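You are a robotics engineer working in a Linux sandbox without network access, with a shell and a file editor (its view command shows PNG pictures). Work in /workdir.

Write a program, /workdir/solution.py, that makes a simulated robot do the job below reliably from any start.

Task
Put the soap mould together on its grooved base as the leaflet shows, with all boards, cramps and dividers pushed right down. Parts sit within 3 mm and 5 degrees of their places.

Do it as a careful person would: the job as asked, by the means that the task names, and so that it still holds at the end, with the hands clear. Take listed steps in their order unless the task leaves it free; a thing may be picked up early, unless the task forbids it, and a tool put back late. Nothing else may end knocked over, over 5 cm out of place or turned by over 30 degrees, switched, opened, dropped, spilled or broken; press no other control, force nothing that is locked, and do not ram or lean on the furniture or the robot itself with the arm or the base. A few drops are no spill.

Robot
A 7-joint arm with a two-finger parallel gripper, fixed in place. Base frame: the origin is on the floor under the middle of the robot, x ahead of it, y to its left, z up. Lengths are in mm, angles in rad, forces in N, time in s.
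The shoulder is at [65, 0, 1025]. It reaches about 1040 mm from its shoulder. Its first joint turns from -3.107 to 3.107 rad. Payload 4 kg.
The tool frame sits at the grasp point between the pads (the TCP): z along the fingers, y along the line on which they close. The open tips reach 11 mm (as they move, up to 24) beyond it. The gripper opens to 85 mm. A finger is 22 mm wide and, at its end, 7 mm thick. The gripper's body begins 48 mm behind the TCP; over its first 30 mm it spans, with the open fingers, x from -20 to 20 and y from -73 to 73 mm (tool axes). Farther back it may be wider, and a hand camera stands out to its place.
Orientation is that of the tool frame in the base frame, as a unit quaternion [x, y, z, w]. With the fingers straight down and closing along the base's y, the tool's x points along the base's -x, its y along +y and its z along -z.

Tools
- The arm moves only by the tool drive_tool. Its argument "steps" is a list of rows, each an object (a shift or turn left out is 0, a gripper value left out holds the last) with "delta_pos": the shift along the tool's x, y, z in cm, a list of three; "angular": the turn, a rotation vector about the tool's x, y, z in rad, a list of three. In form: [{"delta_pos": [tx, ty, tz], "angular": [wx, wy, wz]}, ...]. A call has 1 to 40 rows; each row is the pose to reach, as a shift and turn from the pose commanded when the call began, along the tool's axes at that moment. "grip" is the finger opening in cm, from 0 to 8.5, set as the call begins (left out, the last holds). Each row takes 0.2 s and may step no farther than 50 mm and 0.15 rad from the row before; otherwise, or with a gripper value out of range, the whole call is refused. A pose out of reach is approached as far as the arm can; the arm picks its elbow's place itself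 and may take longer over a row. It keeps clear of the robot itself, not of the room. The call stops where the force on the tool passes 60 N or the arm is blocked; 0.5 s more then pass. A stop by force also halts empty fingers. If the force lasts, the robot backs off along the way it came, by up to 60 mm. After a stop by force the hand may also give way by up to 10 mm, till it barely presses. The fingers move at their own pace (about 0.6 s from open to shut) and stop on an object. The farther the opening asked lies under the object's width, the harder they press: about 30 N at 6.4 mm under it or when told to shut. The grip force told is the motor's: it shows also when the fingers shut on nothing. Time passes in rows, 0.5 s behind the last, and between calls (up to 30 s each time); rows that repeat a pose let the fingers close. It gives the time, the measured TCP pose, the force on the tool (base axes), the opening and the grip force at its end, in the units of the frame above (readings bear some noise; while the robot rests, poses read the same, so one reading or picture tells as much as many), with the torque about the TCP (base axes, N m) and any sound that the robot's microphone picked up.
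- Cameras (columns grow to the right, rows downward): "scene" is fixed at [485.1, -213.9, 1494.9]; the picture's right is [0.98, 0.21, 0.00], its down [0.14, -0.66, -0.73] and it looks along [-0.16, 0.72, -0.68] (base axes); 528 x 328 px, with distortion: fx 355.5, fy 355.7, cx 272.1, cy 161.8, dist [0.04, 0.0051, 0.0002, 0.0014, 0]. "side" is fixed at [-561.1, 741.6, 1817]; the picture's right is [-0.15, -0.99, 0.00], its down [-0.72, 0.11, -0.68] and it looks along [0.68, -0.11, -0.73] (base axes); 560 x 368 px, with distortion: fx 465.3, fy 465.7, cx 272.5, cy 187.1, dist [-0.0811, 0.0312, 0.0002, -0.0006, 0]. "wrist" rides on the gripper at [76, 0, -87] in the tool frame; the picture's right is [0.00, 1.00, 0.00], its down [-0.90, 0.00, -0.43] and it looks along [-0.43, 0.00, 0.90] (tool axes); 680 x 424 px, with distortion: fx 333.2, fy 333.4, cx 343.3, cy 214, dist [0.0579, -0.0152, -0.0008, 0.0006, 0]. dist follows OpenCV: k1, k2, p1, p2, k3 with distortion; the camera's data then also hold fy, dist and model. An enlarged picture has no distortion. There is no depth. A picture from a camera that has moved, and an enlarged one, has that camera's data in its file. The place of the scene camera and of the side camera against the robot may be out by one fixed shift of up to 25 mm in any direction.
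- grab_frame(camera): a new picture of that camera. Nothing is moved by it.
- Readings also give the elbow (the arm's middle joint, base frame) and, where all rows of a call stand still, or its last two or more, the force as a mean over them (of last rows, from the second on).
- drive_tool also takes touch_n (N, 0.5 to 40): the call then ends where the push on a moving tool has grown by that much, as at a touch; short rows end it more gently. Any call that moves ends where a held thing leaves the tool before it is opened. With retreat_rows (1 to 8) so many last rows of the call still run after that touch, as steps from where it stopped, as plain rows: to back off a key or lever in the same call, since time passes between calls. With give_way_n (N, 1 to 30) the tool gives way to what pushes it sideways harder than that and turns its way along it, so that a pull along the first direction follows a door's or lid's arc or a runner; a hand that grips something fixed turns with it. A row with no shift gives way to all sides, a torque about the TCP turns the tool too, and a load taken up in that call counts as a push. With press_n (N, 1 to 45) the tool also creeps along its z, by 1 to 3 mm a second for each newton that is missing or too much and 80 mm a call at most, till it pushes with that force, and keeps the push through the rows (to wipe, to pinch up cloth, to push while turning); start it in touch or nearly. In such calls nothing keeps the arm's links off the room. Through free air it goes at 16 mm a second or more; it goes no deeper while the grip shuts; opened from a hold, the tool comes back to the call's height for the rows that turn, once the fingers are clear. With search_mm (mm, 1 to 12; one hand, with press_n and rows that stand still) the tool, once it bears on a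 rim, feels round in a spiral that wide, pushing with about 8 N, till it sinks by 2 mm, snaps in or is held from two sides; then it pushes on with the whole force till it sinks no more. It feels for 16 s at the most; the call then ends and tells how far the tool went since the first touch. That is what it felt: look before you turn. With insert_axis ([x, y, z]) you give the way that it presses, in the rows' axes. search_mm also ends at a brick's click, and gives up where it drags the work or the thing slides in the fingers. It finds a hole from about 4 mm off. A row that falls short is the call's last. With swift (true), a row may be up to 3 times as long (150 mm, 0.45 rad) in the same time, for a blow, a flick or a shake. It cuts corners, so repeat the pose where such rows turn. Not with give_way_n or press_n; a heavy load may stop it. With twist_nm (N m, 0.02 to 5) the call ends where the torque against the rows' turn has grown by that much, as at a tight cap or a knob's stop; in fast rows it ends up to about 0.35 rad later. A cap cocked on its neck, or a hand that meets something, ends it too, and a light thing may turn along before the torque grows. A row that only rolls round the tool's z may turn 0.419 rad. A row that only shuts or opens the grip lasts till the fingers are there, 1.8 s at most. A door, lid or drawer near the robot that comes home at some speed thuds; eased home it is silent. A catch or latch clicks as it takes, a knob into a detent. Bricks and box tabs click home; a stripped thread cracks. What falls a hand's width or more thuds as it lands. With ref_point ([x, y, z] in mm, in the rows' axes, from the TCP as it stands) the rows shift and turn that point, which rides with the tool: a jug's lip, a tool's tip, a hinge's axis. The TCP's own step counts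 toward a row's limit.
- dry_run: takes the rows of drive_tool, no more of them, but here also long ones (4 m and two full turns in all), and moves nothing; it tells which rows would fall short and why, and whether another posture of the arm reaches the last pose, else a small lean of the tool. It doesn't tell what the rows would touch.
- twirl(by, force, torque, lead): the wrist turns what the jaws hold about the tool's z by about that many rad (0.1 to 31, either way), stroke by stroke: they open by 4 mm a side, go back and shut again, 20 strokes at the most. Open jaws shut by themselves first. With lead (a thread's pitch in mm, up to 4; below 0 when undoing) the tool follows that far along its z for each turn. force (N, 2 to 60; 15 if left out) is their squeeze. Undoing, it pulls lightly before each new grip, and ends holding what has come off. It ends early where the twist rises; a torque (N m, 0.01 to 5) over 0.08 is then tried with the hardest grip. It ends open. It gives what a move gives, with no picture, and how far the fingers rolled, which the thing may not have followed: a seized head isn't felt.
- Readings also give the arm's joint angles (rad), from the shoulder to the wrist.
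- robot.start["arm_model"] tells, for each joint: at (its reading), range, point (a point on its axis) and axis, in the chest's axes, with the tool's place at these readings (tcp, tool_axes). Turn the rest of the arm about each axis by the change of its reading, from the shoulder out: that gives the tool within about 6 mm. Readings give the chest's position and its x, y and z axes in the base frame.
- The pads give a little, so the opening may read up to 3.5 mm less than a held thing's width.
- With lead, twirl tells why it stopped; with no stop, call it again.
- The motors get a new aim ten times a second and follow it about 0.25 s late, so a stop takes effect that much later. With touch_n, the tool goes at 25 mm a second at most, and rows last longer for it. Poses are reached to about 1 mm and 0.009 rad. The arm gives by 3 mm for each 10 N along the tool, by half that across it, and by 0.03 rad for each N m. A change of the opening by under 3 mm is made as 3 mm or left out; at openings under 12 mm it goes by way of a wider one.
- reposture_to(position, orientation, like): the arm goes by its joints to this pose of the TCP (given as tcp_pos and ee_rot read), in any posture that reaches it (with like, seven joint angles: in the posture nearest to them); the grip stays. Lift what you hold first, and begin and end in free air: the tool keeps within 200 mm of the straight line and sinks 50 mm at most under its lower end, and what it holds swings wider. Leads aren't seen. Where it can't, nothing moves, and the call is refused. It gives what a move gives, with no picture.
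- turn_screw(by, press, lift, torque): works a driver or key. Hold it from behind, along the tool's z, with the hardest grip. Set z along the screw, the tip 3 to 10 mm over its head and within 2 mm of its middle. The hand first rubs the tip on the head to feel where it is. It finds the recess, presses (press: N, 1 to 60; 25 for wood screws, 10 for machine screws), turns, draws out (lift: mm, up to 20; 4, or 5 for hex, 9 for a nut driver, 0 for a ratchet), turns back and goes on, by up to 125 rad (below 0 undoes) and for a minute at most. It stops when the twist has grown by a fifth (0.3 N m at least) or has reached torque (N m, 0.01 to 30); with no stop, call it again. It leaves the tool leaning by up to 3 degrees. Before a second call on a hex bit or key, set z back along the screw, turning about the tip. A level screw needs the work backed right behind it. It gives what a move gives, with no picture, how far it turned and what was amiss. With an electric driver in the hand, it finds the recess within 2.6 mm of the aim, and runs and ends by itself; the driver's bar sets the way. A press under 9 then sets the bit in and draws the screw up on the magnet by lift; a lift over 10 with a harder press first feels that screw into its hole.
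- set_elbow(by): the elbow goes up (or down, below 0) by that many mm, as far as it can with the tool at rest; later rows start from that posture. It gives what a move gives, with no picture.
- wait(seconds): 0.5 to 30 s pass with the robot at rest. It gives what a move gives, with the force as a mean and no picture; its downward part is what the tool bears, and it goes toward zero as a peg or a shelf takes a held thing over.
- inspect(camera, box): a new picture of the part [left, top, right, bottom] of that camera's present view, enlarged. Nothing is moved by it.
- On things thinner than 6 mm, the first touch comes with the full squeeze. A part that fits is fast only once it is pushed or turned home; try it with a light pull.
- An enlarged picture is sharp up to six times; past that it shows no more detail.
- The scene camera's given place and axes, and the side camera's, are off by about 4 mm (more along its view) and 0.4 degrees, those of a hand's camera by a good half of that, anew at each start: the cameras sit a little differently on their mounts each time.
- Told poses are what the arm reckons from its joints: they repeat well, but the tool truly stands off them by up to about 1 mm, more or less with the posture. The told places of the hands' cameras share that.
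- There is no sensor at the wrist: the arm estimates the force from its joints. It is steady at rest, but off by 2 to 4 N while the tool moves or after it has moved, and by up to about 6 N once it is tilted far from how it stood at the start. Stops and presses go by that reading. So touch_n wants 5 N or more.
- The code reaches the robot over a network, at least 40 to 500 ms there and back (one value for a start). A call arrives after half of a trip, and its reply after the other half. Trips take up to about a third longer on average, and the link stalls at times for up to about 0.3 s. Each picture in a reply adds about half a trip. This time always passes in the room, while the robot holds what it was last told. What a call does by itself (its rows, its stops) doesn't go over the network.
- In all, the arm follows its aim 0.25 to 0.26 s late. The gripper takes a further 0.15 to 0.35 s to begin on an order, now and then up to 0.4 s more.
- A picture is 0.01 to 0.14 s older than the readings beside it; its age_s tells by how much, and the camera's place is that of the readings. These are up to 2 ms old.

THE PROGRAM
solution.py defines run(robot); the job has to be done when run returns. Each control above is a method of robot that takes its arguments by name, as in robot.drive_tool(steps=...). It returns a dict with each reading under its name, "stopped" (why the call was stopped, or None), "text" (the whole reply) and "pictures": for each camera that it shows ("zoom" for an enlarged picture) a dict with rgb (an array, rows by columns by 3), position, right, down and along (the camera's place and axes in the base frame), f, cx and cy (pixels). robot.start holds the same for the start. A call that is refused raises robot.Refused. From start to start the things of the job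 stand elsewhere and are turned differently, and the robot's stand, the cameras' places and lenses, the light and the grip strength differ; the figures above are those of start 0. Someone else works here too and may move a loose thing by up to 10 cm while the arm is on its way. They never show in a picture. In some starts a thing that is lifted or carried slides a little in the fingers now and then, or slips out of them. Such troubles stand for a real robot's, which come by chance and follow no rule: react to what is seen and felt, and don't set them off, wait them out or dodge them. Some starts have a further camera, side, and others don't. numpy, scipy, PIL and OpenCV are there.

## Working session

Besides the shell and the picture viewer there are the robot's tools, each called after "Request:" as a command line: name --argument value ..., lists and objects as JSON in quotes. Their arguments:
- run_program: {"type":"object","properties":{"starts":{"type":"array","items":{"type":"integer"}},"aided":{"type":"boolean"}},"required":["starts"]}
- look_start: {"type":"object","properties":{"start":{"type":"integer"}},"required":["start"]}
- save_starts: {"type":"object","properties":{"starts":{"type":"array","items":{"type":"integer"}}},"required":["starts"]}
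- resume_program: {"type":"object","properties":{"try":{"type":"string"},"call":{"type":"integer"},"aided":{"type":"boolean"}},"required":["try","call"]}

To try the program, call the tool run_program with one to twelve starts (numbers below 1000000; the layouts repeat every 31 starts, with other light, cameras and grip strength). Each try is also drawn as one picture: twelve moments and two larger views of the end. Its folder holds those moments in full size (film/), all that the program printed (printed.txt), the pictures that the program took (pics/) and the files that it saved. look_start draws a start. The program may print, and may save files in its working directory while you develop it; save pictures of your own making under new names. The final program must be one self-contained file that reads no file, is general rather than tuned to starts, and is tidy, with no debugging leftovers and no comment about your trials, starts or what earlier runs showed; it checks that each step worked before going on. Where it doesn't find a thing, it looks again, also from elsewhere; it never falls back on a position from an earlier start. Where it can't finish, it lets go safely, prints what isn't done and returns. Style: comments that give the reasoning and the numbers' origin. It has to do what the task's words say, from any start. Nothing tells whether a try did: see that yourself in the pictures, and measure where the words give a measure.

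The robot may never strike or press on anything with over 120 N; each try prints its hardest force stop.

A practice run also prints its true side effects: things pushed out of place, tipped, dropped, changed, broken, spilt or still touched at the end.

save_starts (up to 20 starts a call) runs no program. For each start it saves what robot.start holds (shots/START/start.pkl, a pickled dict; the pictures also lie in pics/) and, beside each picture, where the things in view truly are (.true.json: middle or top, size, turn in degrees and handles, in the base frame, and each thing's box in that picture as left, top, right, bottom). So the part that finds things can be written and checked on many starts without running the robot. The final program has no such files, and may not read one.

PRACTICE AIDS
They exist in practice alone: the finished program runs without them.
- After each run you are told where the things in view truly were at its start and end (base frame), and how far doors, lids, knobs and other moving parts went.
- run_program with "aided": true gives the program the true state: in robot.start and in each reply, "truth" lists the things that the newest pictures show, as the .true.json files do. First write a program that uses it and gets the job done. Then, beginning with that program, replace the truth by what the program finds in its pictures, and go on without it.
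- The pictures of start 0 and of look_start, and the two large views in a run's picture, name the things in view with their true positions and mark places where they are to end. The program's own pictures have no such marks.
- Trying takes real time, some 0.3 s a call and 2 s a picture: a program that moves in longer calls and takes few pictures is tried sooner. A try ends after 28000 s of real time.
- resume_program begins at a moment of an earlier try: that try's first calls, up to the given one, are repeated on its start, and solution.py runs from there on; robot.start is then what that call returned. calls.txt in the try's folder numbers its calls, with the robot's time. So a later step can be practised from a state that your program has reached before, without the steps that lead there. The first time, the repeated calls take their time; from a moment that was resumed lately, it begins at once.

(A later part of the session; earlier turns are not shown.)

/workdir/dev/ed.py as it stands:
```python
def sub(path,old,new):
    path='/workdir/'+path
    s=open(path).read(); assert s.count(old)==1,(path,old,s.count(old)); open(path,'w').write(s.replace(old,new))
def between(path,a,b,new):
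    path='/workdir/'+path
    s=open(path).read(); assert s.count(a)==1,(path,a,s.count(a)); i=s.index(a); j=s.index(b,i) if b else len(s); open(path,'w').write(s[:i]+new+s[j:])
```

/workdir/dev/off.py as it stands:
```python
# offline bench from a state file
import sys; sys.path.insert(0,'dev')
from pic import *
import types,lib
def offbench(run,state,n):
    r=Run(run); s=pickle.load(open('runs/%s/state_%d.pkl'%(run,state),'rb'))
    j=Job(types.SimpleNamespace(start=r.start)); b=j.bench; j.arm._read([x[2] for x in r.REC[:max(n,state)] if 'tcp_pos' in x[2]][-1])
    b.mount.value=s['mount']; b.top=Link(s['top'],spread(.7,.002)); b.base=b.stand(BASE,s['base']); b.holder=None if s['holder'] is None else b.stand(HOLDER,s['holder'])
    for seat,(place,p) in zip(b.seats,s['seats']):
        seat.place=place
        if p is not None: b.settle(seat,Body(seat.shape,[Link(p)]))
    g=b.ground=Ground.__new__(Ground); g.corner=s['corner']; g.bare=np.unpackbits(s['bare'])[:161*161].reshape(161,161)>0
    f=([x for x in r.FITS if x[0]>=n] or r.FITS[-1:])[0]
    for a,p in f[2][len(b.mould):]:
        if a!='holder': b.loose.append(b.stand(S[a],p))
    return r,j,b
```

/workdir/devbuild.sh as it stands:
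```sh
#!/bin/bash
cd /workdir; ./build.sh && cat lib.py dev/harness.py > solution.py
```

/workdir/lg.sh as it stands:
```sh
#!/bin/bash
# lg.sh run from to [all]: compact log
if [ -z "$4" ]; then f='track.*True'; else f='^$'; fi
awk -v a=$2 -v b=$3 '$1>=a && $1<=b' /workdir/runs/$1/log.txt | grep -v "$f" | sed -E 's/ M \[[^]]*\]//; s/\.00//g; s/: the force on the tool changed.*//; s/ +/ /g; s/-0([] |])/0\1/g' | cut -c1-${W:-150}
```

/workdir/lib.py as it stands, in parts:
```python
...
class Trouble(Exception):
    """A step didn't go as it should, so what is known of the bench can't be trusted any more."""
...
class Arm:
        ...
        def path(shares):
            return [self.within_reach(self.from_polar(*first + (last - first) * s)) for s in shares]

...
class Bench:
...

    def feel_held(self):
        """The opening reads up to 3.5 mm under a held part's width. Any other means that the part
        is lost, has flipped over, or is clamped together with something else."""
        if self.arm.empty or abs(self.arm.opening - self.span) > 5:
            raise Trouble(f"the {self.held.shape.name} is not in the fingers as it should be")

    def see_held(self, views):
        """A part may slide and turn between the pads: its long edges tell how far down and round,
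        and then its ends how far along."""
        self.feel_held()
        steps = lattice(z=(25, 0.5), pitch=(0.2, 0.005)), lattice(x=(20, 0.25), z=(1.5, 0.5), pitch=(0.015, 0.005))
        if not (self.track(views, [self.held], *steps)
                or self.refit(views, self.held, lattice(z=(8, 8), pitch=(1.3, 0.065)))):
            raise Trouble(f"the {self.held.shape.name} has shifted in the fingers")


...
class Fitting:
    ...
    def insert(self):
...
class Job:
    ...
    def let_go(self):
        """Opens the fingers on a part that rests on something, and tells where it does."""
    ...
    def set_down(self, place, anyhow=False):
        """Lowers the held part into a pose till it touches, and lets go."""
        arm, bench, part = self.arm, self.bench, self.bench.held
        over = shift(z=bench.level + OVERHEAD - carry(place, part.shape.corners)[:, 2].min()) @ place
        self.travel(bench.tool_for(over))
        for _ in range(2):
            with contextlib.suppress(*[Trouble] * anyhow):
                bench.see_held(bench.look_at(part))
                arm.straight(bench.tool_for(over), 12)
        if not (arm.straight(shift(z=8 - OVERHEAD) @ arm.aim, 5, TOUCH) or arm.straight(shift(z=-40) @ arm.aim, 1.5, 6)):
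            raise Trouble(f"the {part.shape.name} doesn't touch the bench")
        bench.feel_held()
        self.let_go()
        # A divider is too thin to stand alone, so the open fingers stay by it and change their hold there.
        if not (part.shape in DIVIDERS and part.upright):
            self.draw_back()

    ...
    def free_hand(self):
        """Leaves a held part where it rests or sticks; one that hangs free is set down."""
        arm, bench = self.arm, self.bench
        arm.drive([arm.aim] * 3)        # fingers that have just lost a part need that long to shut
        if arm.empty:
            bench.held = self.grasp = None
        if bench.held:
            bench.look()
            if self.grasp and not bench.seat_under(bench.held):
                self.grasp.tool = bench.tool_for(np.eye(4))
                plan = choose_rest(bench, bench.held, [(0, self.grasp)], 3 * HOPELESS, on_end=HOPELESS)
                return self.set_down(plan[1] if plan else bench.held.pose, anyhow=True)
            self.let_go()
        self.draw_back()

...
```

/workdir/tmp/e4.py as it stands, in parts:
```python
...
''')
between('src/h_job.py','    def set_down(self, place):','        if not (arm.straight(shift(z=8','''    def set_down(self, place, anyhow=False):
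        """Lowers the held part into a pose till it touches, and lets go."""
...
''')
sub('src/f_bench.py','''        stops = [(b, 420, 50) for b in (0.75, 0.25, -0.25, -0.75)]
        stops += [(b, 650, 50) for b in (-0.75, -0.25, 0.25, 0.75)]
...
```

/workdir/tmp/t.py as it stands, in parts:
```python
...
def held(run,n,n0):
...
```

```bash
cd /workdir && cat > tmp/e.py <<'EOF'
import sys; sys.path.insert(0,'/workdir/dev')
from ed import *
F='src/f_bench.py'; H='src/h_job.py'
sub(H,'''        bench.feel_held()
        self.let_go()
''','''        if arm.empty:
            raise Trouble(f"the {part.shape.name} is not in the fingers")
        self.let_go()
''')
between(F,'''    def feel_held(self):
''','''    def see_held(''','')
sub(F,'''        self.feel_held()
''','''        # The opening reads up to 3.5 mm under the part's width; any other means it has flipped over or is lost.
        if self.arm.empty or abs(self.arm.opening - self.span) > 5:
            raise Trouble(f"the {self.held.shape.name} is not rightly in the fingers")
''')
EOF
python3 tmp/e.py && ./devbuild.sh && awk 'length>120{print FILENAME": "FNR": "length}' src/*.py; python3 -m pyflakes lib.py 2>&1 | head
```

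```text
src/h_job.py: 183: 121
src/h_job.py: 322: 121
python3.13: No module named pyflakes
```

Request:
run_program --starts '[130,131,132,133,134,135,136,137,138,139,140,141]'

```text
start 130: the program ran to its end; ended at 702 s after 559 calls; force stops 0; side effects: none; picture: runs/043_start130/film.png
truly, at the start (base frame, mm): grooved mould base middle [660.0, 180.0, 741.0], turned -87.0 degrees; long mould side middle [650.0, 414.0, 761.0], turned 9.0 degrees; short mould end middle [478.0, 542.0, 758.0], turned 158.0 degrees; dark wooden cramp middle [503.0, 173.0, 752.0], turned 2.0 degrees; long mould side middle [654.0, 468.0, 761.0], turned 7.0 degrees; short mould end middle [634.0, 628.0, 758.0], turned 111.0 degrees; dark wooden cramp middle [532.0, 277.0, 752.0], turned 5.0 degrees; long white divider middle [676.0, -59.0, 773.0], turned 20.0 degrees; short white divider middle [692.0, -101.0, 773.0], turned -70.0 degrees; short white divider middle [707.0, -143.0, 773.0], turned -70.0 degrees; short white divider middle [723.0, -185.0, 773.0], turned -70.0 degrees; divider holder middle [700.0, -122.0, 745.0], turned -70.0 degrees
truly, at the end (base frame, mm): grooved mould base middle [660.0, 180.0, 741.0], turned -87.0 degrees; long mould side middle [598.0, 177.0, 776.0], turned -87.0 degrees; short mould end middle [653.0, 303.0, 780.0], turned -87.0 degrees; dark wooden cramp middle [653.0, 327.0, 798.0], turned 93.0 degrees; long mould side middle [722.0, 183.0, 776.0], turned 93.0 degrees; short mould end middle [667.0, 57.0, 780.0], turned 93.0 degrees; dark wooden cramp middle [668.0, 33.0, 797.0], turned -87.0 degrees; long white divider middle [660.0, 179.0, 787.0], turned -87.0 degrees; short white divider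 middle [657.0, 238.0, 787.0], turned -87.0 degrees; short white divider middle [660.0, 179.0, 787.0], turned 93.0 degrees; short white divider middle [664.0, 120.0, 787.0], turned -86.0 degrees; divider holder middle [699.0, -122.0, 745.0], turned -70.0 degrees
real 918 s ['157:row 7: held thing left tool; commanded p', '238:down0', '264:down2']

start 131: the program ran to its end; ended at 809 s after 663 calls; force stops 0; side effects: none; picture: runs/043_start131/film.png
truly, at the start (base frame, mm): grooved mould base middle [454.0, 560.0, 757.0], turned 141.0 degrees; long mould side middle [253.0, 703.0, 777.0], turned 47.0 degrees; short mould end middle [14.0, 694.0, 773.0], turned 41.0 degrees; dark wooden cramp middle [383.0, 371.0, 768.0], turned 4.0 degrees; long mould side middle [223.0, 734.0, 777.0], turned 46.0 degrees; short mould end middle [137.0, 821.0, 773.0], turned -70.0 degrees; dark wooden cramp middle [261.0, 488.0, 768.0], turned -101.0 degrees; long white divider middle [559.0, 312.0, 789.0], turned 65.0 degrees; short white divider middle [600.0, 294.0, 789.0], turned -25.0 degrees; short white divider middle [641.0, 275.0, 789.0], turned -25.0 degrees; short white divider middle [682.0, 256.0, 789.0], turned -25.0 degrees; divider holder middle [621.0, 284.0, 761.0], turned -25.0 degrees
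truly, at the end (base frame, mm): grooved mould base middle [454.0, 561.0, 757.0], turned 141.0 degrees; long mould side middle [415.0, 513.0, 792.0], turned -39.0 degrees; short mould end middle [549.0, 484.0, 795.0], turned 141.0 degrees; dark wooden cramp middle [568.0, 469.0, 813.0], turned 141.0 degrees; long mould side middle [493.0, 609.0, 792.0], turned 141.0 degrees; short mould end middle [358.0, 639.0, 795.0], turned -39.0 degrees; dark wooden cramp middle [340.0, 654.0, 813.0], turned -39.0 degrees; long white divider middle [454.0, 562.0, 803.0], turned 141.0 degrees; short white divider middle [408.0, 599.0, 803.0], turned -39.0 degrees; short white divider middle [453.0, 562.0, 803.0], turned -39.0 degrees; short white divider middle [499.0, 525.0, 803.0], turned 141.0 degrees; divider holder middle [620.0, 285.0, 761.0], turned -25.0 degrees
real 1084 s ['25:arm falls short', '42:arm falls short', '216:a cramp is not to be found', '455:row 11: held thing left tool; commanded ', '482:drag', '525:down0', '550:down2', '599:divider@69']

start 132: the program ran to its end; ended at 956 s after 822 calls; force stops 0; side effects: none; picture: runs/043_start132/film.png
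truly, at the start (base frame, mm): grooved mould base middle [473.0, 441.0, 748.0], turned -45.0 degrees; long mould side middle [321.0, 600.0, 768.0], turned 42.0 degrees; short mould end middle [157.0, 582.0, 765.0], turned -40.0 degrees; dark wooden cramp middle [438.0, 212.0, 759.0], turned 40.0 degrees; long mould side middle [250.0, 610.0, 768.0], turned 42.0 degrees; short mould end middle [154.0, 678.0, 765.0], turned 109.0 degrees; dark wooden cramp middle [315.0, 398.0, 759.0], turned -143.0 degrees; long white divider middle [611.0, 179.0, 780.0], turned 26.0 degrees; short white divider middle [631.0, 139.0, 780.0], turned -64.0 degrees; short white divider middle [650.0, 98.0, 780.0], turned -64.0 degrees; short white divider middle [670.0, 58.0, 780.0], turned -64.0 degrees
truly, at the end (base frame, mm): grooved mould base middle [473.0, 442.0, 748.0], turned -45.0 degrees; long mould side middle [429.0, 398.0, 783.0], turned -45.0 degrees; short mould end middle [560.0, 355.0, 787.0], turned 135.0 degrees; dark wooden cramp middle [578.0, 338.0, 804.0], turned -45.0 degrees; long mould side middle [517.0, 485.0, 783.0], turned 135.0 degrees; short mould end middle [386.0, 528.0, 787.0], turned -45.0 degrees; dark wooden cramp middle [369.0, 546.0, 804.0], turned 135.0 degrees; long white divider middle [473.0, 442.0, 794.0], turned 135.0 degrees; short white divider middle [515.0, 400.0, 794.0], turned -45.0 degrees; short white divider middle [431.0, 483.0, 794.0], turned -45.0 degrees; short white divider middle [473.0, 442.0, 794.0], turned -45.0 degrees; divider holder middle [641.0, 118.0, 752.0], turned -64.0 degrees
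real 1194 s ['143:ort end@69', '172:row 11: held thing left tool; commanded ', '247:drag', '290:down0', '316:down2', '317:row 28: held thing left tool; commanded ', '356:down0', '383:down2', '384:row 34: held thing left tool; commanded ', '409:fingers met something beside cramp', '448:down0', '474:down2', '688:divider@69']

start 133: the program ran to its end; ended at 515 s after 514 calls; force stops 0; side effects: none; picture: runs/043_start133/film.png
truly, at the start (base frame, mm): grooved mould base middle [476.0, 524.0, 745.0], turned -47.0 degrees; long mould side middle [277.0, 660.0, 766.0], turned 35.0 degrees; short mould end middle [219.0, 831.0, 762.0], turned -147.0 degrees; dark wooden cramp middle [349.0, 332.0, 756.0], turned 39.0 degrees; long mould side middle [240.0, 708.0, 766.0], turned 38.0 degrees; short mould end middle [89.0, 716.0, 762.0], turned 143.0 degrees; dark wooden cramp middle [339.0, 439.0, 756.0], turned 47.0 degrees; long white divider middle [591.0, 259.0, 777.0], turned 21.0 degrees; short white divider middle [608.0, 217.0, 777.0], turned -69.0 degrees; short white divider middle [624.0, 175.0, 777.0], turned -69.0 degrees; short white divider middle [640.0, 133.0, 777.0], turned -69.0 degrees
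truly, at the end (base frame, mm): grooved mould base middle [476.0, 524.0, 745.0], turned -47.0 degrees; long mould side middle [431.0, 481.0, 781.0], turned -47.0 degrees; short mould end middle [560.0, 432.0, 784.0], turned 133.0 degrees; dark wooden cramp middle [377.0, 632.0, 802.0], turned 133.0 degrees; long mould side middle [522.0, 565.0, 781.0], turned 133.0 degrees; short mould end middle [393.0, 613.0, 784.0], turned -47.0 degrees; dark wooden cramp middle [576.0, 415.0, 802.0], turned 133.0 degrees; long white divider middle [477.0, 523.0, 792.0], turned 133.0 degrees; short white divider middle [437.0, 566.0, 792.0], turned -48.0 degrees; short white divider middle [477.0, 523.0, 792.0], turned -48.0 degrees; short white divider middle [517.0, 480.0, 791.0], turned -47.0 degrees; divider holder middle [616.0, 196.0, 749.0], turned -69.0 degrees
real 792 s ['144:ort end@69']

start 134: the program ran to its end; ended at 523 s after 483 calls; force stops 0; side effects: none; picture: runs/043_start134/film.png
truly, at the start (base frame, mm): grooved mould base middle [425.0, 427.0, 752.0], turned -49.0 degrees; long mould side middle [234.0, 537.0, 772.0], turned 46.0 degrees; short mould end middle [104.0, 583.0, 769.0], turned -167.0 degrees; dark wooden cramp middle [381.0, 217.0, 763.0], turned 44.0 degrees; long mould side middle [193.0, 548.0, 772.0], turned 46.0 degrees; short mould end middle [166.0, 719.0, 769.0], turned -148.0 degrees; dark wooden cramp middle [247.0, 277.0, 763.0], turned 51.0 degrees; long white divider middle [574.0, 226.0, 784.0], turned 45.0 degrees; short white divider middle [606.0, 194.0, 784.0], turned -45.0 degrees; short white divider middle [638.0, 162.0, 784.0], turned -45.0 degrees; short white divider middle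 [669.0, 130.0, 784.0], turned -45.0 degrees; leaflet middle [545.0, 680.0, 874.0], turned -52.0 degrees
truly, at the end (base frame, mm): grooved mould base middle [425.0, 427.0, 752.0], turned -49.0 degrees; long mould side middle [472.0, 467.0, 787.0], turned 131.0 degrees; short mould end middle [505.0, 334.0, 791.0], turned 130.0 degrees; dark wooden cramp middle [521.0, 315.0, 808.0], turned 130.0 degrees; long mould side middle [378.0, 387.0, 787.0], turned -49.0 degrees; short mould end middle [345.0, 521.0, 791.0], turned -50.0 degrees; dark wooden cramp middle [330.0, 539.0, 809.0], turned 130.0 degrees; long white divider middle [424.0, 428.0, 798.0], turned 130.0 degrees; short white divider middle [463.0, 383.0, 798.0], turned -49.0 degrees; short white divider middle [386.0, 473.0, 798.0], turned -49.0 degrees; short white divider middle [425.0, 428.0, 798.0], turned -50.0 degrees; divider holder middle [622.0, 178.0, 756.0], turned -45.0 degrees
real 772 s ['396:divider@49']

start 135: the program ran to its end; ended at 449 s after 463 calls; force stops 0; side effects: none; picture: runs/043_start135/film.png
truly, at the start (base frame, mm): grooved mould base middle [378.0, 500.0, 748.0], turned -34.0 degrees; long mould side middle [185.0, 611.0, 768.0], turned 49.0 degrees; short mould end middle [9.0, 621.0, 765.0], turned 106.0 degrees; dark wooden cramp middle [361.0, 302.0, 759.0], turned 57.0 degrees; long mould side middle [147.0, 625.0, 768.0], turned 49.0 degrees; short mould end middle [151.0, 787.0, 765.0], turned -89.0 degrees; dark wooden cramp middle [214.0, 416.0, 759.0], turned 49.0 degrees; long white divider middle [585.0, 328.0, 780.0], turned 43.0 degrees; short white divider middle [616.0, 295.0, 780.0], turned -47.0 degrees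; short white divider middle [647.0, 262.0, 780.0], turned -47.0 degrees; short white divider middle [678.0, 230.0, 780.0], turned -47.0 degrees
truly, at the end (base frame, mm): grooved mould base middle [378.0, 500.0, 748.0], turned -34.0 degrees; long mould side middle [413.0, 551.0, 783.0], turned 146.0 degrees; short mould end middle [480.0, 431.0, 787.0], turned 146.0 degrees; dark wooden cramp middle [501.0, 417.0, 804.0], turned -34.0 degrees; long mould side middle [344.0, 448.0, 783.0], turned -34.0 degrees; short mould end middle [277.0, 568.0, 787.0], turned -34.0 degrees; dark wooden cramp middle [257.0, 582.0, 804.0], turned -34.0 degrees; long white divider middle [378.0, 500.0, 794.0], turned -34.0 degrees; short white divider middle [378.0, 500.0, 794.0], turned -34.0 degrees; short white divider middle [427.0, 466.0, 794.0], turned -34.0 degrees; short white divider middle [329.0, 533.0, 794.0], turned -34.0 degrees; divider holder middle [632.0, 278.0, 752.0], turned -47.0 degrees
real 709 s

start 136: the program ran to its end; ended at 662 s after 517 calls; force stops 0; side effects: none; picture: runs/043_start136/film.png
truly, at the start (base frame, mm): grooved mould base middle [469.0, 463.0, 755.0], turned -46.0 degrees; long mould side middle [349.0, 649.0, 775.0], turned 43.0 degrees; short mould end middle [320.0, 388.0, 772.0], turned -114.0 degrees; dark wooden cramp middle [416.0, 260.0, 766.0], turned 67.0 degrees; long mould side middle [254.0, 619.0, 775.0], turned 40.0 degrees; short mould end middle [316.0, 753.0, 772.0], turned 151.0 degrees; dark wooden cramp middle [235.0, 378.0, 766.0], turned 34.0 degrees; long white divider middle [572.0, 189.0, 787.0], turned 61.0 degrees; short white divider middle [611.0, 167.0,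 787.0], turned -29.0 degrees; short white divider middle [651.0, 145.0, 787.0], turned -29.0 degrees; short white divider middle [690.0, 123.0, 787.0], turned -29.0 degrees; divider holder middle [631.0, 156.0, 759.0], turned -29.0 degrees
truly, at the end (base frame, mm): grooved mould base middle [469.0, 463.0, 755.0], turned -46.0 degrees; long mould side middle [424.0, 420.0, 790.0], turned -46.0 degrees; short mould end middle [383.0, 553.0, 794.0], turned -46.0 degrees; dark wooden cramp middle [367.0, 570.0, 811.0], turned 134.0 degrees; long mould side middle [513.0, 506.0, 790.0], turned 134.0 degrees; short mould end middle [553.0, 375.0, 794.0], turned 134.0 degrees; dark wooden cramp middle [570.0, 357.0, 812.0], turned 134.0 degrees; long white divider middle [468.0, 463.0, 801.0], turned 134.0 degrees; short white divider middle [509.0, 421.0, 801.0], turned 134.0 degrees; short white divider middle [469.0, 464.0, 801.0], turned -46.0 degrees; short white divider middle [428.0, 506.0, 801.0], turned 134.0 degrees; divider holder middle [631.0, 156.0, 759.0], turned -30.0 degrees; leaflet middle [732.0, 590.0, 877.0], turned -51.0 degrees
real 993 s ['83:ng side@15', '445:divider@69', '459:divider@69']

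start 137: the program ran to its end; ended at 494 s after 473 calls; force stops 0; side effects: none; picture: runs/043_start137/film.png
truly, at the start (base frame, mm): grooved mould base middle [332.0, 475.0, 743.0], turned -58.0 degrees; long mould side middle [180.0, 642.0, 764.0], turned 47.0 degrees; short mould end middle [-8.0, 692.0, 760.0], turned -146.0 degrees; dark wooden cramp middle [309.0, 261.0, 754.0], turned 49.0 degrees; long mould side middle [115.0, 641.0, 764.0], turned 44.0 degrees; short mould end middle [201.0, 869.0, 760.0], turned 62.0 degrees; dark wooden cramp middle [165.0, 431.0, 754.0], turned 41.0 degrees; long white divider middle [537.0, 338.0, 775.0], turned 33.0 degrees; short white divider middle [562.0, 301.0, 775.0], turned -57.0 degrees; short white divider middle [586.0, 263.0, 775.0], turned -57.0 degrees; short white divider middle [611.0, 225.0, 775.0], turned -57.0 degrees; divider holder middle [574.0, 282.0, 747.0], turned -57.0 degrees
truly, at the end (base frame, mm): grooved mould base middle [332.0, 475.0, 743.0], turned -58.0 degrees; long mould side middle [279.0, 442.0, 778.0], turned -58.0 degrees; short mould end middle [397.0, 371.0, 782.0], turned 122.0 degrees; dark wooden cramp middle [254.0, 599.0, 800.0], turned 122.0 degrees; long mould side middle [385.0, 508.0, 779.0], turned 122.0 degrees; short mould end middle [266.0, 579.0, 782.0], turned -58.0 degrees; dark wooden cramp middle [410.0, 350.0, 800.0], turned 122.0 degrees; long white divider middle [332.0, 474.0, 790.0], turned 122.0 degrees; short white divider middle [300.0, 524.0, 790.0], turned -58.0 degrees; short white divider middle [332.0, 474.0, 790.0], turned 123.0 degrees; short white divider middle [363.0, 424.0, 790.0], turned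 -58.0 degrees; divider holder middle [574.0, 282.0, 747.0], turned -57.0 degrees
real 768 s ['135:ort end@69', '148:ort end@69']

start 138: the program ran to its end; ended at 769 s after 596 calls; force stops 0; side effects: none; picture: runs/043_start138/film.png
truly, at the start (base frame, mm): grooved mould base middle [520.0, 461.0, 752.0], turned -53.0 degrees; long mould side middle [365.0, 632.0, 772.0], turned 44.0 degrees; short mould end middle [166.0, 627.0, 769.0], turned -73.0 degrees; dark wooden cramp middle [462.0, 266.0, 763.0], turned 50.0 degrees; long mould side middle [334.0, 659.0, 772.0], turned 43.0 degrees; short mould end middle [305.0, 712.0, 769.0], turned -61.0 degrees; dark wooden cramp middle [343.0, 413.0, 763.0], turned 46.0 degrees; long white divider middle [671.0, 258.0, 784.0], turned 45.0 degrees; short white divider middle [703.0, 227.0, 784.0], turned -45.0 degrees; short white divider middle [735.0, 195.0, 784.0], turned -45.0 degrees; short white divider middle [767.0, 164.0, 784.0], turned -45.0 degrees
truly, at the end (base frame, mm): grooved mould base middle [520.0, 461.0, 752.0], turned -53.0 degrees; long mould side middle [471.0, 424.0, 787.0], turned -53.0 degrees; short mould end middle [595.0, 363.0, 791.0], turned 127.0 degrees; dark wooden cramp middle [433.0, 579.0, 808.0], turned -53.0 degrees; long mould side middle [571.0, 498.0, 787.0], turned 127.0 degrees; short mould end middle [448.0, 560.0, 791.0], turned -53.0 degrees; dark wooden cramp middle [609.0, 343.0, 808.0], turned -53.0 degrees; long white divider middle [521.0, 462.0, 798.0], turned 127.0 degrees; short white divider middle [485.0, 509.0, 798.0], turned -53.0 degrees; short white divider middle [521.0, 462.0, 798.0], turned -53.0 degrees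; short white divider middle [556.0, 415.0, 798.0], turned -54.0 degrees; divider holder middle [720.0, 210.0, 756.0], turned -44.0 degrees
real 966 s ['77:row 7: held thing left tool; commanded p', '165:row 6: held thing left tool; commanded p', '223:row 14: held thing left tool; commanded ', '298:row 6: held thing left tool; commanded p', '511:row 7: held thing left tool; commanded p']

start 139: the program ran to its end; ended at 488 s after 545 calls; force stops 0; side effects: none; picture: runs/043_start139/film.png
truly, at the start (base frame, mm): grooved mould base middle [480.0, 447.0, 761.0], turned -38.0 degrees; long mould side middle [324.0, 616.0, 781.0], turned 47.0 degrees; short mould end middle [118.0, 581.0, 777.0], turned 7.0 degrees; dark wooden cramp middle [411.0, 230.0, 772.0], turned -124.0 degrees; long mould side middle [244.0, 583.0, 781.0], turned 49.0 degrees; short mould end middle [75.0, 665.0, 777.0], turned -55.0 degrees; dark wooden cramp middle [259.0, 393.0, 772.0], turned 36.0 degrees; long white divider middle [638.0, 216.0, 793.0], turned 70.0 degrees; short white divider middle [680.0, 201.0, 793.0], turned -20.0 degrees; short white divider middle [723.0, 186.0, 793.0], turned -20.0 degrees; short white divider middle [765.0, 171.0, 793.0], turned -20.0 degrees
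truly, at the end (base frame, mm): grooved mould base middle [480.0, 447.0, 761.0], turned -38.0 degrees; long mould side middle [442.0, 398.0, 796.0], turned -38.0 degrees; short mould end middle [383.0, 523.0, 799.0], turned -38.0 degrees; dark wooden cramp middle [597.0, 357.0, 817.0], turned 142.0 degrees; long mould side middle [518.0, 496.0, 796.0], turned 142.0 degrees; short mould end middle [577.0, 372.0, 799.0], turned 142.0 degrees; dark wooden cramp middle [364.0, 538.0, 817.0], turned 142.0 degrees; long white divider middle [481.0, 447.0, 807.0], turned -38.0 degrees; short white divider middle [527.0, 411.0, 807.0], turned -38.0 degrees; short white divider middle [481.0, 447.0, 807.0], turned -38.0 degrees; short white divider middle [434.0, 483.0, 807.0], turned 142.0 degrees; divider holder middle [701.0, 194.0, 765.0], turned -20.0 degrees; leaflet middle [702.0, 571.0, 883.0], turned -50.0 degrees
real 777 s

start 140: the program ran to its end; ended at 601 s after 495 calls; force stops 0; side effects: none; picture: runs/043_start140/film.png
truly, at the start (base frame, mm): grooved mould base middle [428.0, 424.0, 760.0], turned -47.0 degrees; long mould side middle [218.0, 534.0, 780.0], turned 44.0 degrees; short mould end middle [10.0, 598.0, 777.0], turned 62.0 degrees; dark wooden cramp middle [457.0, 155.0, 771.0], turned 48.0 degrees; long mould side middle [193.0, 636.0, 780.0], turned 42.0 degrees; short mould end middle [92.0, 681.0, 777.0], turned -73.0 degrees; dark wooden cramp middle [304.0, 307.0, 771.0], turned 61.0 degrees; long white divider middle [595.0, 227.0, 792.0], turned 59.0 degrees; short white divider middle [634.0, 204.0, 792.0], turned -31.0 degrees; short white divider middle [672.0, 181.0, 792.0], turned -31.0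 degrees; short white divider middle [711.0, 157.0, 792.0], turned -31.0 degrees; divider holder middle [653.0, 192.0, 764.0], turned -31.0 degrees
truly, at the end (base frame, mm): grooved mould base middle [428.0, 424.0, 760.0], turned -47.0 degrees; long mould side middle [383.0, 381.0, 795.0], turned -47.0 degrees; short mould end middle [345.0, 513.0, 799.0], turned -47.0 degrees; dark wooden cramp middle [329.0, 532.0, 816.0], turned -47.0 degrees; long mould side middle [474.0, 466.0, 795.0], turned 133.0 degrees; short mould end middle [512.0, 334.0, 799.0], turned 133.0 degrees; dark wooden cramp middle [528.0, 316.0, 816.0], turned -47.0 degrees; long white divider middle [428.0, 425.0, 806.0], turned 133.0 degrees; short white divider middle [468.0, 382.0, 806.0], turned 133.0 degrees; short white divider middle [388.0, 467.0, 806.0], turned 133.0 degrees; short white divider middle [428.0, 424.0, 806.0], turned 133.0 degrees; divider holder middle [653.0, 192.0, 764.0], turned -31.0 degrees; leaflet middle [655.0, 573.0, 882.0], turned -42.0 degrees
real 821 s ['24:arm falls short', '47:arm falls short', '50:arm falls short', '157:ort end@69']

start 141: the program ran to its end; ended at 577 s after 502 calls; force stops 0; side effects: none; picture: runs/043_start141/film.png
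truly, at the start (base frame, mm): grooved mould base middle [612.0, 78.0, 756.0], turned -93.0 degrees; long mould side middle [601.0, 297.0, 776.0], turned -5.0 degrees; short mould end middle [479.0, 452.0, 773.0], turned 88.0 degrees; dark wooden cramp middle [483.0, 60.0, 767.0], turned 5.0 degrees; long mould side middle [615.0, 371.0, 776.0], turned 2.0 degrees; short mould end middle [627.0, 491.0, 773.0], turned -53.0 degrees; dark wooden cramp middle [417.0, 172.0, 767.0], turned 14.0 degrees; long white divider middle [535.0, -186.0, 788.0], turned 6.0 degrees; short white divider middle [540.0, -231.0, 788.0], turned -84.0 degrees; short white divider middle [545.0, -276.0, 788.0], turned -84.0 degrees; short white divider middle [550.0, -321.0, 788.0], turned -84.0 degrees; divider holder middle [542.0, -253.0, 760.0], turned -84.0 degrees
truly, at the end (base frame, mm): grooved mould base middle [612.0, 78.0, 756.0], turned -92.0 degrees; long mould side middle [550.0, 81.0, 791.0], turned -92.0 degrees; short mould end middle [607.0, -44.0, 795.0], turned 88.0 degrees; dark wooden cramp middle [605.0, -68.0, 812.0], turned -92.0 degrees; long mould side middle [674.0, 76.0, 791.0], turned 88.0 degrees; short mould end middle [617.0, 202.0, 795.0], turned -92.0 degrees; dark wooden cramp middle [617.0, 226.0, 812.0], turned 88.0 degrees; long white divider middle [612.0, 79.0, 802.0], turned 88.0 degrees; short white divider middle [609.0, 20.0, 802.0], turned 88.0 degrees; short white divider middle [615.0, 138.0, 802.0], turned -93.0 degrees; short white divider middle [612.0, 79.0, 802.0], turned 88.0 degrees; divider holder middle [542.0, -253.0, 760.0], turned -84.0 degrees
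real 836 s ['58:ng side@15', '93:ng side@15', '104:ng side@15']
```

```bash
cd /workdir; ls runs/043_start131 | head -20; W=330 ./lg.sh 043_start131 0 260 | grep -E "SURVEY|TROUBLE|CAUGHT|PICK"; W=200 ./lg.sh 043_start131 20 50
```

```text
calls.txt
film
film.png
ground.pkl
log.txt
pics
printed.txt
rec.pkl
solution.py
state_218.pkl
state_457.pkl
state_487.pkl
 25 69.5 TROUBLE the arm falls short
 42 94.4 TROUBLE the arm falls short
 46 94.4 SURVEY level 744.8 mount [0.01 0.88 -2.45|-3 -1 0] [('base', [454.0, 560.0, 745.0], -39), ('long side', [253.0, 703.0, 745.0], 46), ('long side', [223.0, 734.0, 745.0], 46), ('long divider', [560.0, 312.0, 753.0], -114), ('cramp', [383.0, 371.0, 745.0], -86), ('short end', [14.0, 694.0, 745.0], -49), ('short end', [137.
 46 94.4 PICK long side [253.0 702.6 744.8] x 40 pitch 0 depth 30 roll 0
 78 155.7 PICK long side [223.6 734.8 744.9] x 40 pitch 0 depth 30 roll 0
 111 192.0 PICK short end [15.1 694.5 745.0] x 0 pitch 0 depth 28 roll 0
 143 225.9 PICK short end [137.7 821.0 744.5] x 0 pitch 0.65 depth 28 roll 0.13
 169 256.0 PICK cramp [383.7 371.4 744.3] x 10 pitch 0 depth 15 roll 0
 216 300.8 TROUBLE a cramp is not to be found
 216 300.8 CAUGHT Trouble a cramp is not to be found
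 243 347.5 SURVEY level 745.0 mount [0.01 0.88 -2.45|-3 -1 0] [('base', [454.0, 561.0, 745.0], -39), ('long divider', [559.0, 312.0, 753.0], -114), ('short divider', [600.0, 293.0, 753.0], 65), ('short divider', [641.0, 275.0, 753.0], -115), ('short divider', [682.0, 256.0, 753.0], -114), ('cramp', [261.0, 488.0, 745.0], -11), (
 243 347.5 PICK cramp [260.7 488.1 744.7] x 10 pitch 0 depth 15 roll 0
 20 33.8 drive [-279.23 8.77 -56.59|-591 0 2917]x25 {'grip': 8.5} F [-0.3 0.3 1.9] w 85.2 
 21 34.9 drive [10.86 4.49 2.22|-25 0 122]x3 {'grip': 8.5} F [1.3 1.7 1.5] w 85.2 
 23 65.3 drive [-536.28 -95.17 -144.42|667 147 -1995]x20 {'grip': 8.5} F [0.1 -0.1 -0.5] w 85.2 
 25 69.5 drive [-70.09 -339.27 -33.43|194 0 -406]x11 {'grip': 8.5} F [-0.4 -0.3 -0.7] w 85.2 
 25 69.5 TROUBLE the arm falls short
 27 72.1 drive [-208.63 -101.34 -98.12|79 4 -171]x9 {'grip': 8.5} F [0.1 -1.8 -0.7] w 85.2 
 29 75.1 drive [-87.73 315.05 -42.11|-258 0 542]x11 {'grip': 8.5} F [-0.8 -1.1 -1.0] w 85.2 
 31 77.9 drive [-62.42 268.23 -29.99|-215 0 452]x10 {'grip': 8.5} F [-0.5 0.0 0.8] w 85.2 
 33 81.1 repos {'position': [313.52242829052153, 500.41983036534094, 1104.0445881320045], 'like': [1.099693756238086, 0.27880950906724, 0.0, 1.4409608763813975, -04415914830335356, 0.9735548885110172,
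 34 83.7 drive [-75.53 268.39 -4.65|-219 -1 453]x10 {'grip': 8.5} F [-0.6 1.2 -0.2] w 85.2 
 36 86.6 drive [-88.09 316.20 -42.19|-259 -1 541]x11 {'grip': 8.5} F [0.7 0.7 0.5] w 85.2 
 38 89.5 drive [-255.27 -116.86 -122.08|172 0 -361]x11 {'grip': 8.5} F [1.6 0.5 0.3] w 85.2 
 40 92.0 drive [-63.68 -193.27 -30.37|301 0 -632]x9 {'grip': 8.5} F [2.4 -0.6 -0.4] w 85.2 
 42 94.4 drive [-63.68 -193.27 -30.37|301 0 -632]x9 {'grip': 8.5} F [0.2 -1.5 -0.4] w 85.2 
 42 94.4 TROUBLE the arm falls short
 46 94.4 SCENE [3.93 10.40 15.26|3 -3 -1]
 46 94.4 SURVEY level 744.8 mount [0.01 0.88 -2.45|-3 -1 0] [('base', [454.0, 560.0, 745.0], -39), ('long side', [253.0, 703.0, 745.0], 46), ('long side', [223.0, 734.0, 745.0], 46), ('long divider', 
 46 94.4 PICK long side [253.0 702.6 744.8] x 40 pitch 0 depth 30 roll 0
 47 127.0 drive [12.93 0.05 -27.07|0 0 0]x6 F [1.7 -0.8 -0.3] w 85.2 
 48 132.4 drive [205.24 299.04 323.62|483 -252 -2133]x24 {'grip': 2.5} F [-0.2 0.3 0.8] w 24.8 
 50 134.1 drive [0.20 0.29 63.12|-1 0 0]x5 F [1.2 0.6 0.0] w 24.8 
```

View /workdir/runs/043_start131/film.png

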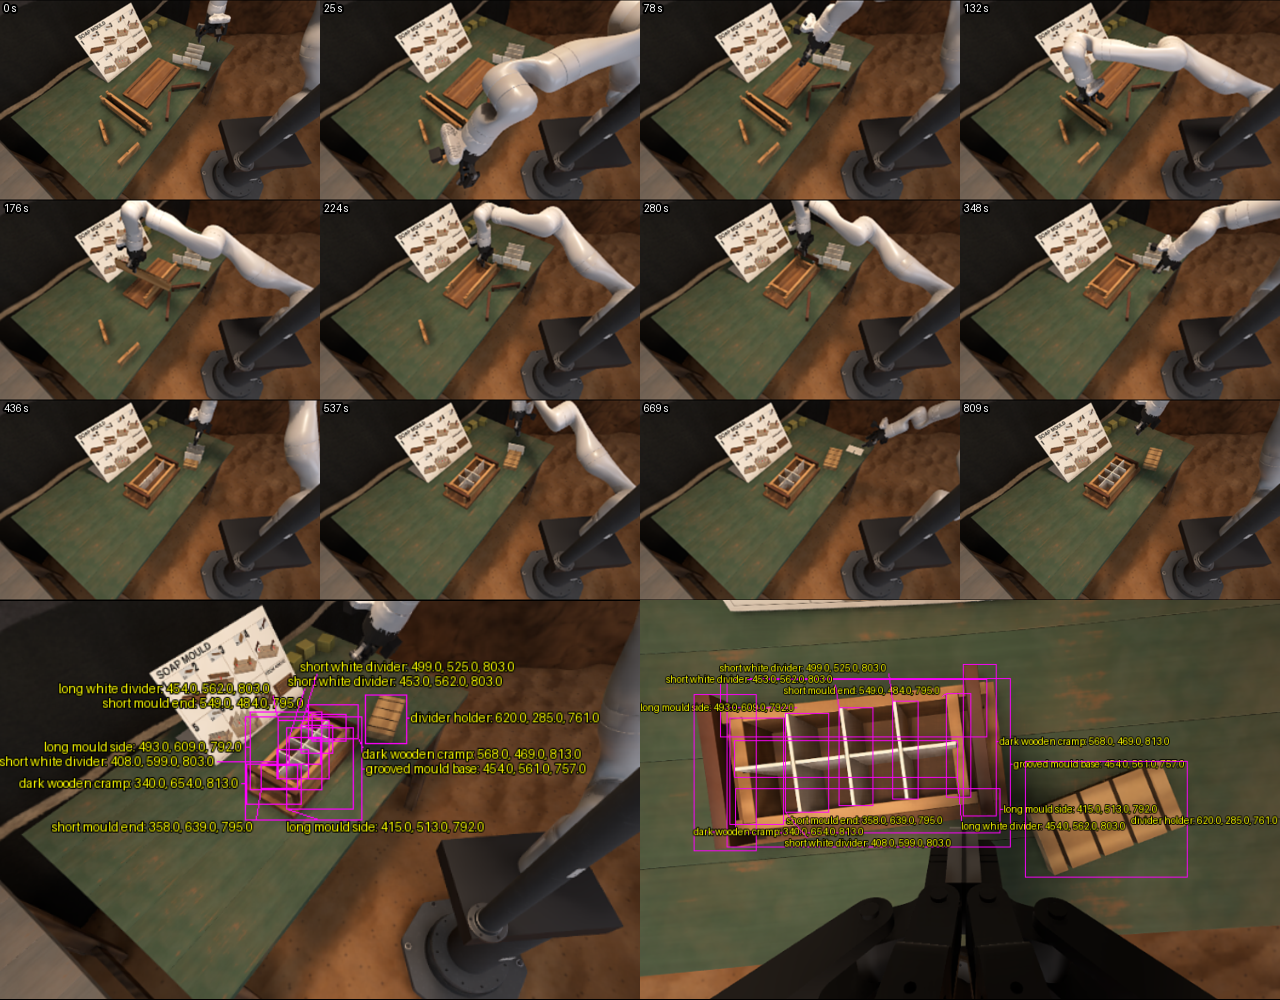

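```bash
cd /workdir && ls dev; cat dev/refind.py; ls runs/043_start131/pics | head -8; W=400 ./lg.sh 043_start140 0 60 | grep -E "SURVEY|TROUBLE|CAUGHT|PICK"; grep -h SURVEY runs/043_start140/log.txt | head -1
```

```text
an1.py
an2.py
an3.py
cr.py
crop.py
drop.py
ed.py
explib.py
film.py
forces.py
gate.py
ground.py
harness.py
jumps.py
mc.py
mcs.py
move.py
moves.py
moves2.py
moves3.py
moves4.py
off.py
pic.py
pressz.py
rec.py
refind.py
show.py
slips.py
stroke.py
strokes.py
t1.py
t10.py
t110.py
t2.py
t3.py
t4.py
t5.py
t6.py
t7.py
t8.py
t9.py
tz.py
viz.py
widths.py
# replay the finder on recorded surveys: python3 dev/refind.py 'glob' 
import sys; sys.path.insert(0,'dev')
from off import *
import re,time
def cases(pat):
    for d in sorted(glob.glob('runs/'+pat)):
        if not os.path.exists(d+'/log.txt'): continue
        log=open(d+'/log.txt').read().split('\n')
        for st in sorted(int(re.findall(r'state_(\d+)',f)[0]) for f in glob.glob(d+'/state_*.pkl')):
            yield d[5:],st,log
for run,st,log in cases(sys.argv[1]):
    try: r,j,b=offbench(run,st,1)
    except Exception as e: print(run,st,'skip',e); continue
    b.loose=[]
    after=[l for l in log if l[:4].strip().isdigit() and int(l[:4])>st and ('SURVEY' in l or 'EXAMINE' in l)]
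    if not after: continue
    end=int(after[0][:4]); ex=[]
    for l in after:
        if 'SURVEY' in l: break
        ex.append(l[20:].split(' up')[0])
    ns=[n for n in range(st+1,end+1) if r.REC[n-1][0]=='grab_frame' and (n==len(r.REC) or r.REC[n][0]!='inspect')][:8]
    views=[]
    for n in ns:
        P=r.picture(n); a=r.arm(n); views.append(View(P,[Link(camera_pose(P)@inverse(b.mount.expected),POSTURE),b.mount],[a.hand]))
    t=time.time()
    if not b.find_base(views): print(run,st,'no base'); continue
    b.find_parts(views)
    print(run,st,'%.0fs'%(time.time()-t),'missing',[s.name for s in b.missing],[(p.shape.name,p.corners.mean(0).round().tolist(),'%.2f/%.0f'%support(views,[p],b.but(p),.5)) for p in b.loose if p in b.fallen],'|',ex,flush=True)
000_scene.json
000_scene.png
000_side.json
000_side.png
000_wrist.json
000_wrist.png
004_wrist.json
004_wrist.png
 24 66.4 TROUBLE the arm falls short
 45 92.9 SURVEY level 749.2 mount [-0.81 0.15 -1.99|0 -2 -1] [('base', [428.0, 425.0, 749.0], -47), ('long side', [218.0, 534.0, 749.0], 44), ('long side', [193.0, 637.0, 749.0], 42), ('long divider', [596.0, 228.0, 757.0], -121), ('cramp', [304.0, 308.0, 749.0], -29), ('cramp', [457.0, 155.0, 749.0], 138), ('short end', [92.0, 682.0, 749.0], -163), ('short end', [10.0, 599.0, 749.0], -28), ('shor
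 45 92.9 PICK long side [218.0 534.3 749.3] x 40 pitch 0 depth 30 roll 0
 47 124.5 TROUBLE the arm falls short
 47 124.5 CAUGHT OutOfReach the arm falls short
 50 130.6 TROUBLE the arm falls short
  45   92.9 SURVEY level 749.2 mount [-0.81 0.15 -1.99|-0 -2 -1] [('base', [428.0, 425.0, 749.0], -47), ('long side', [218.0, 534.0, 749.0], 44), ('long side', [193.0, 637.0, 749.0], 42), ('long divider', [596.0, 228.0, 757.0], -121), ('cramp', [304.0, 308.0, 749.0], -29), ('cramp', [457.0, 155.0, 749.0], 138), ('short end', [92.0, 682.0, 749.0], -163), ('short end', [10.0, 599.0, 749.0], -28), ('short divider', [673.0, 182.0, 757.0], 59), ('short divider', [634.0, 205.0, 757.0], 59), ('short divider', [711.0, 158.0, 757.0], -121), ('holder', [654.0, 193.0, 749.0], -31)] seated 0
```

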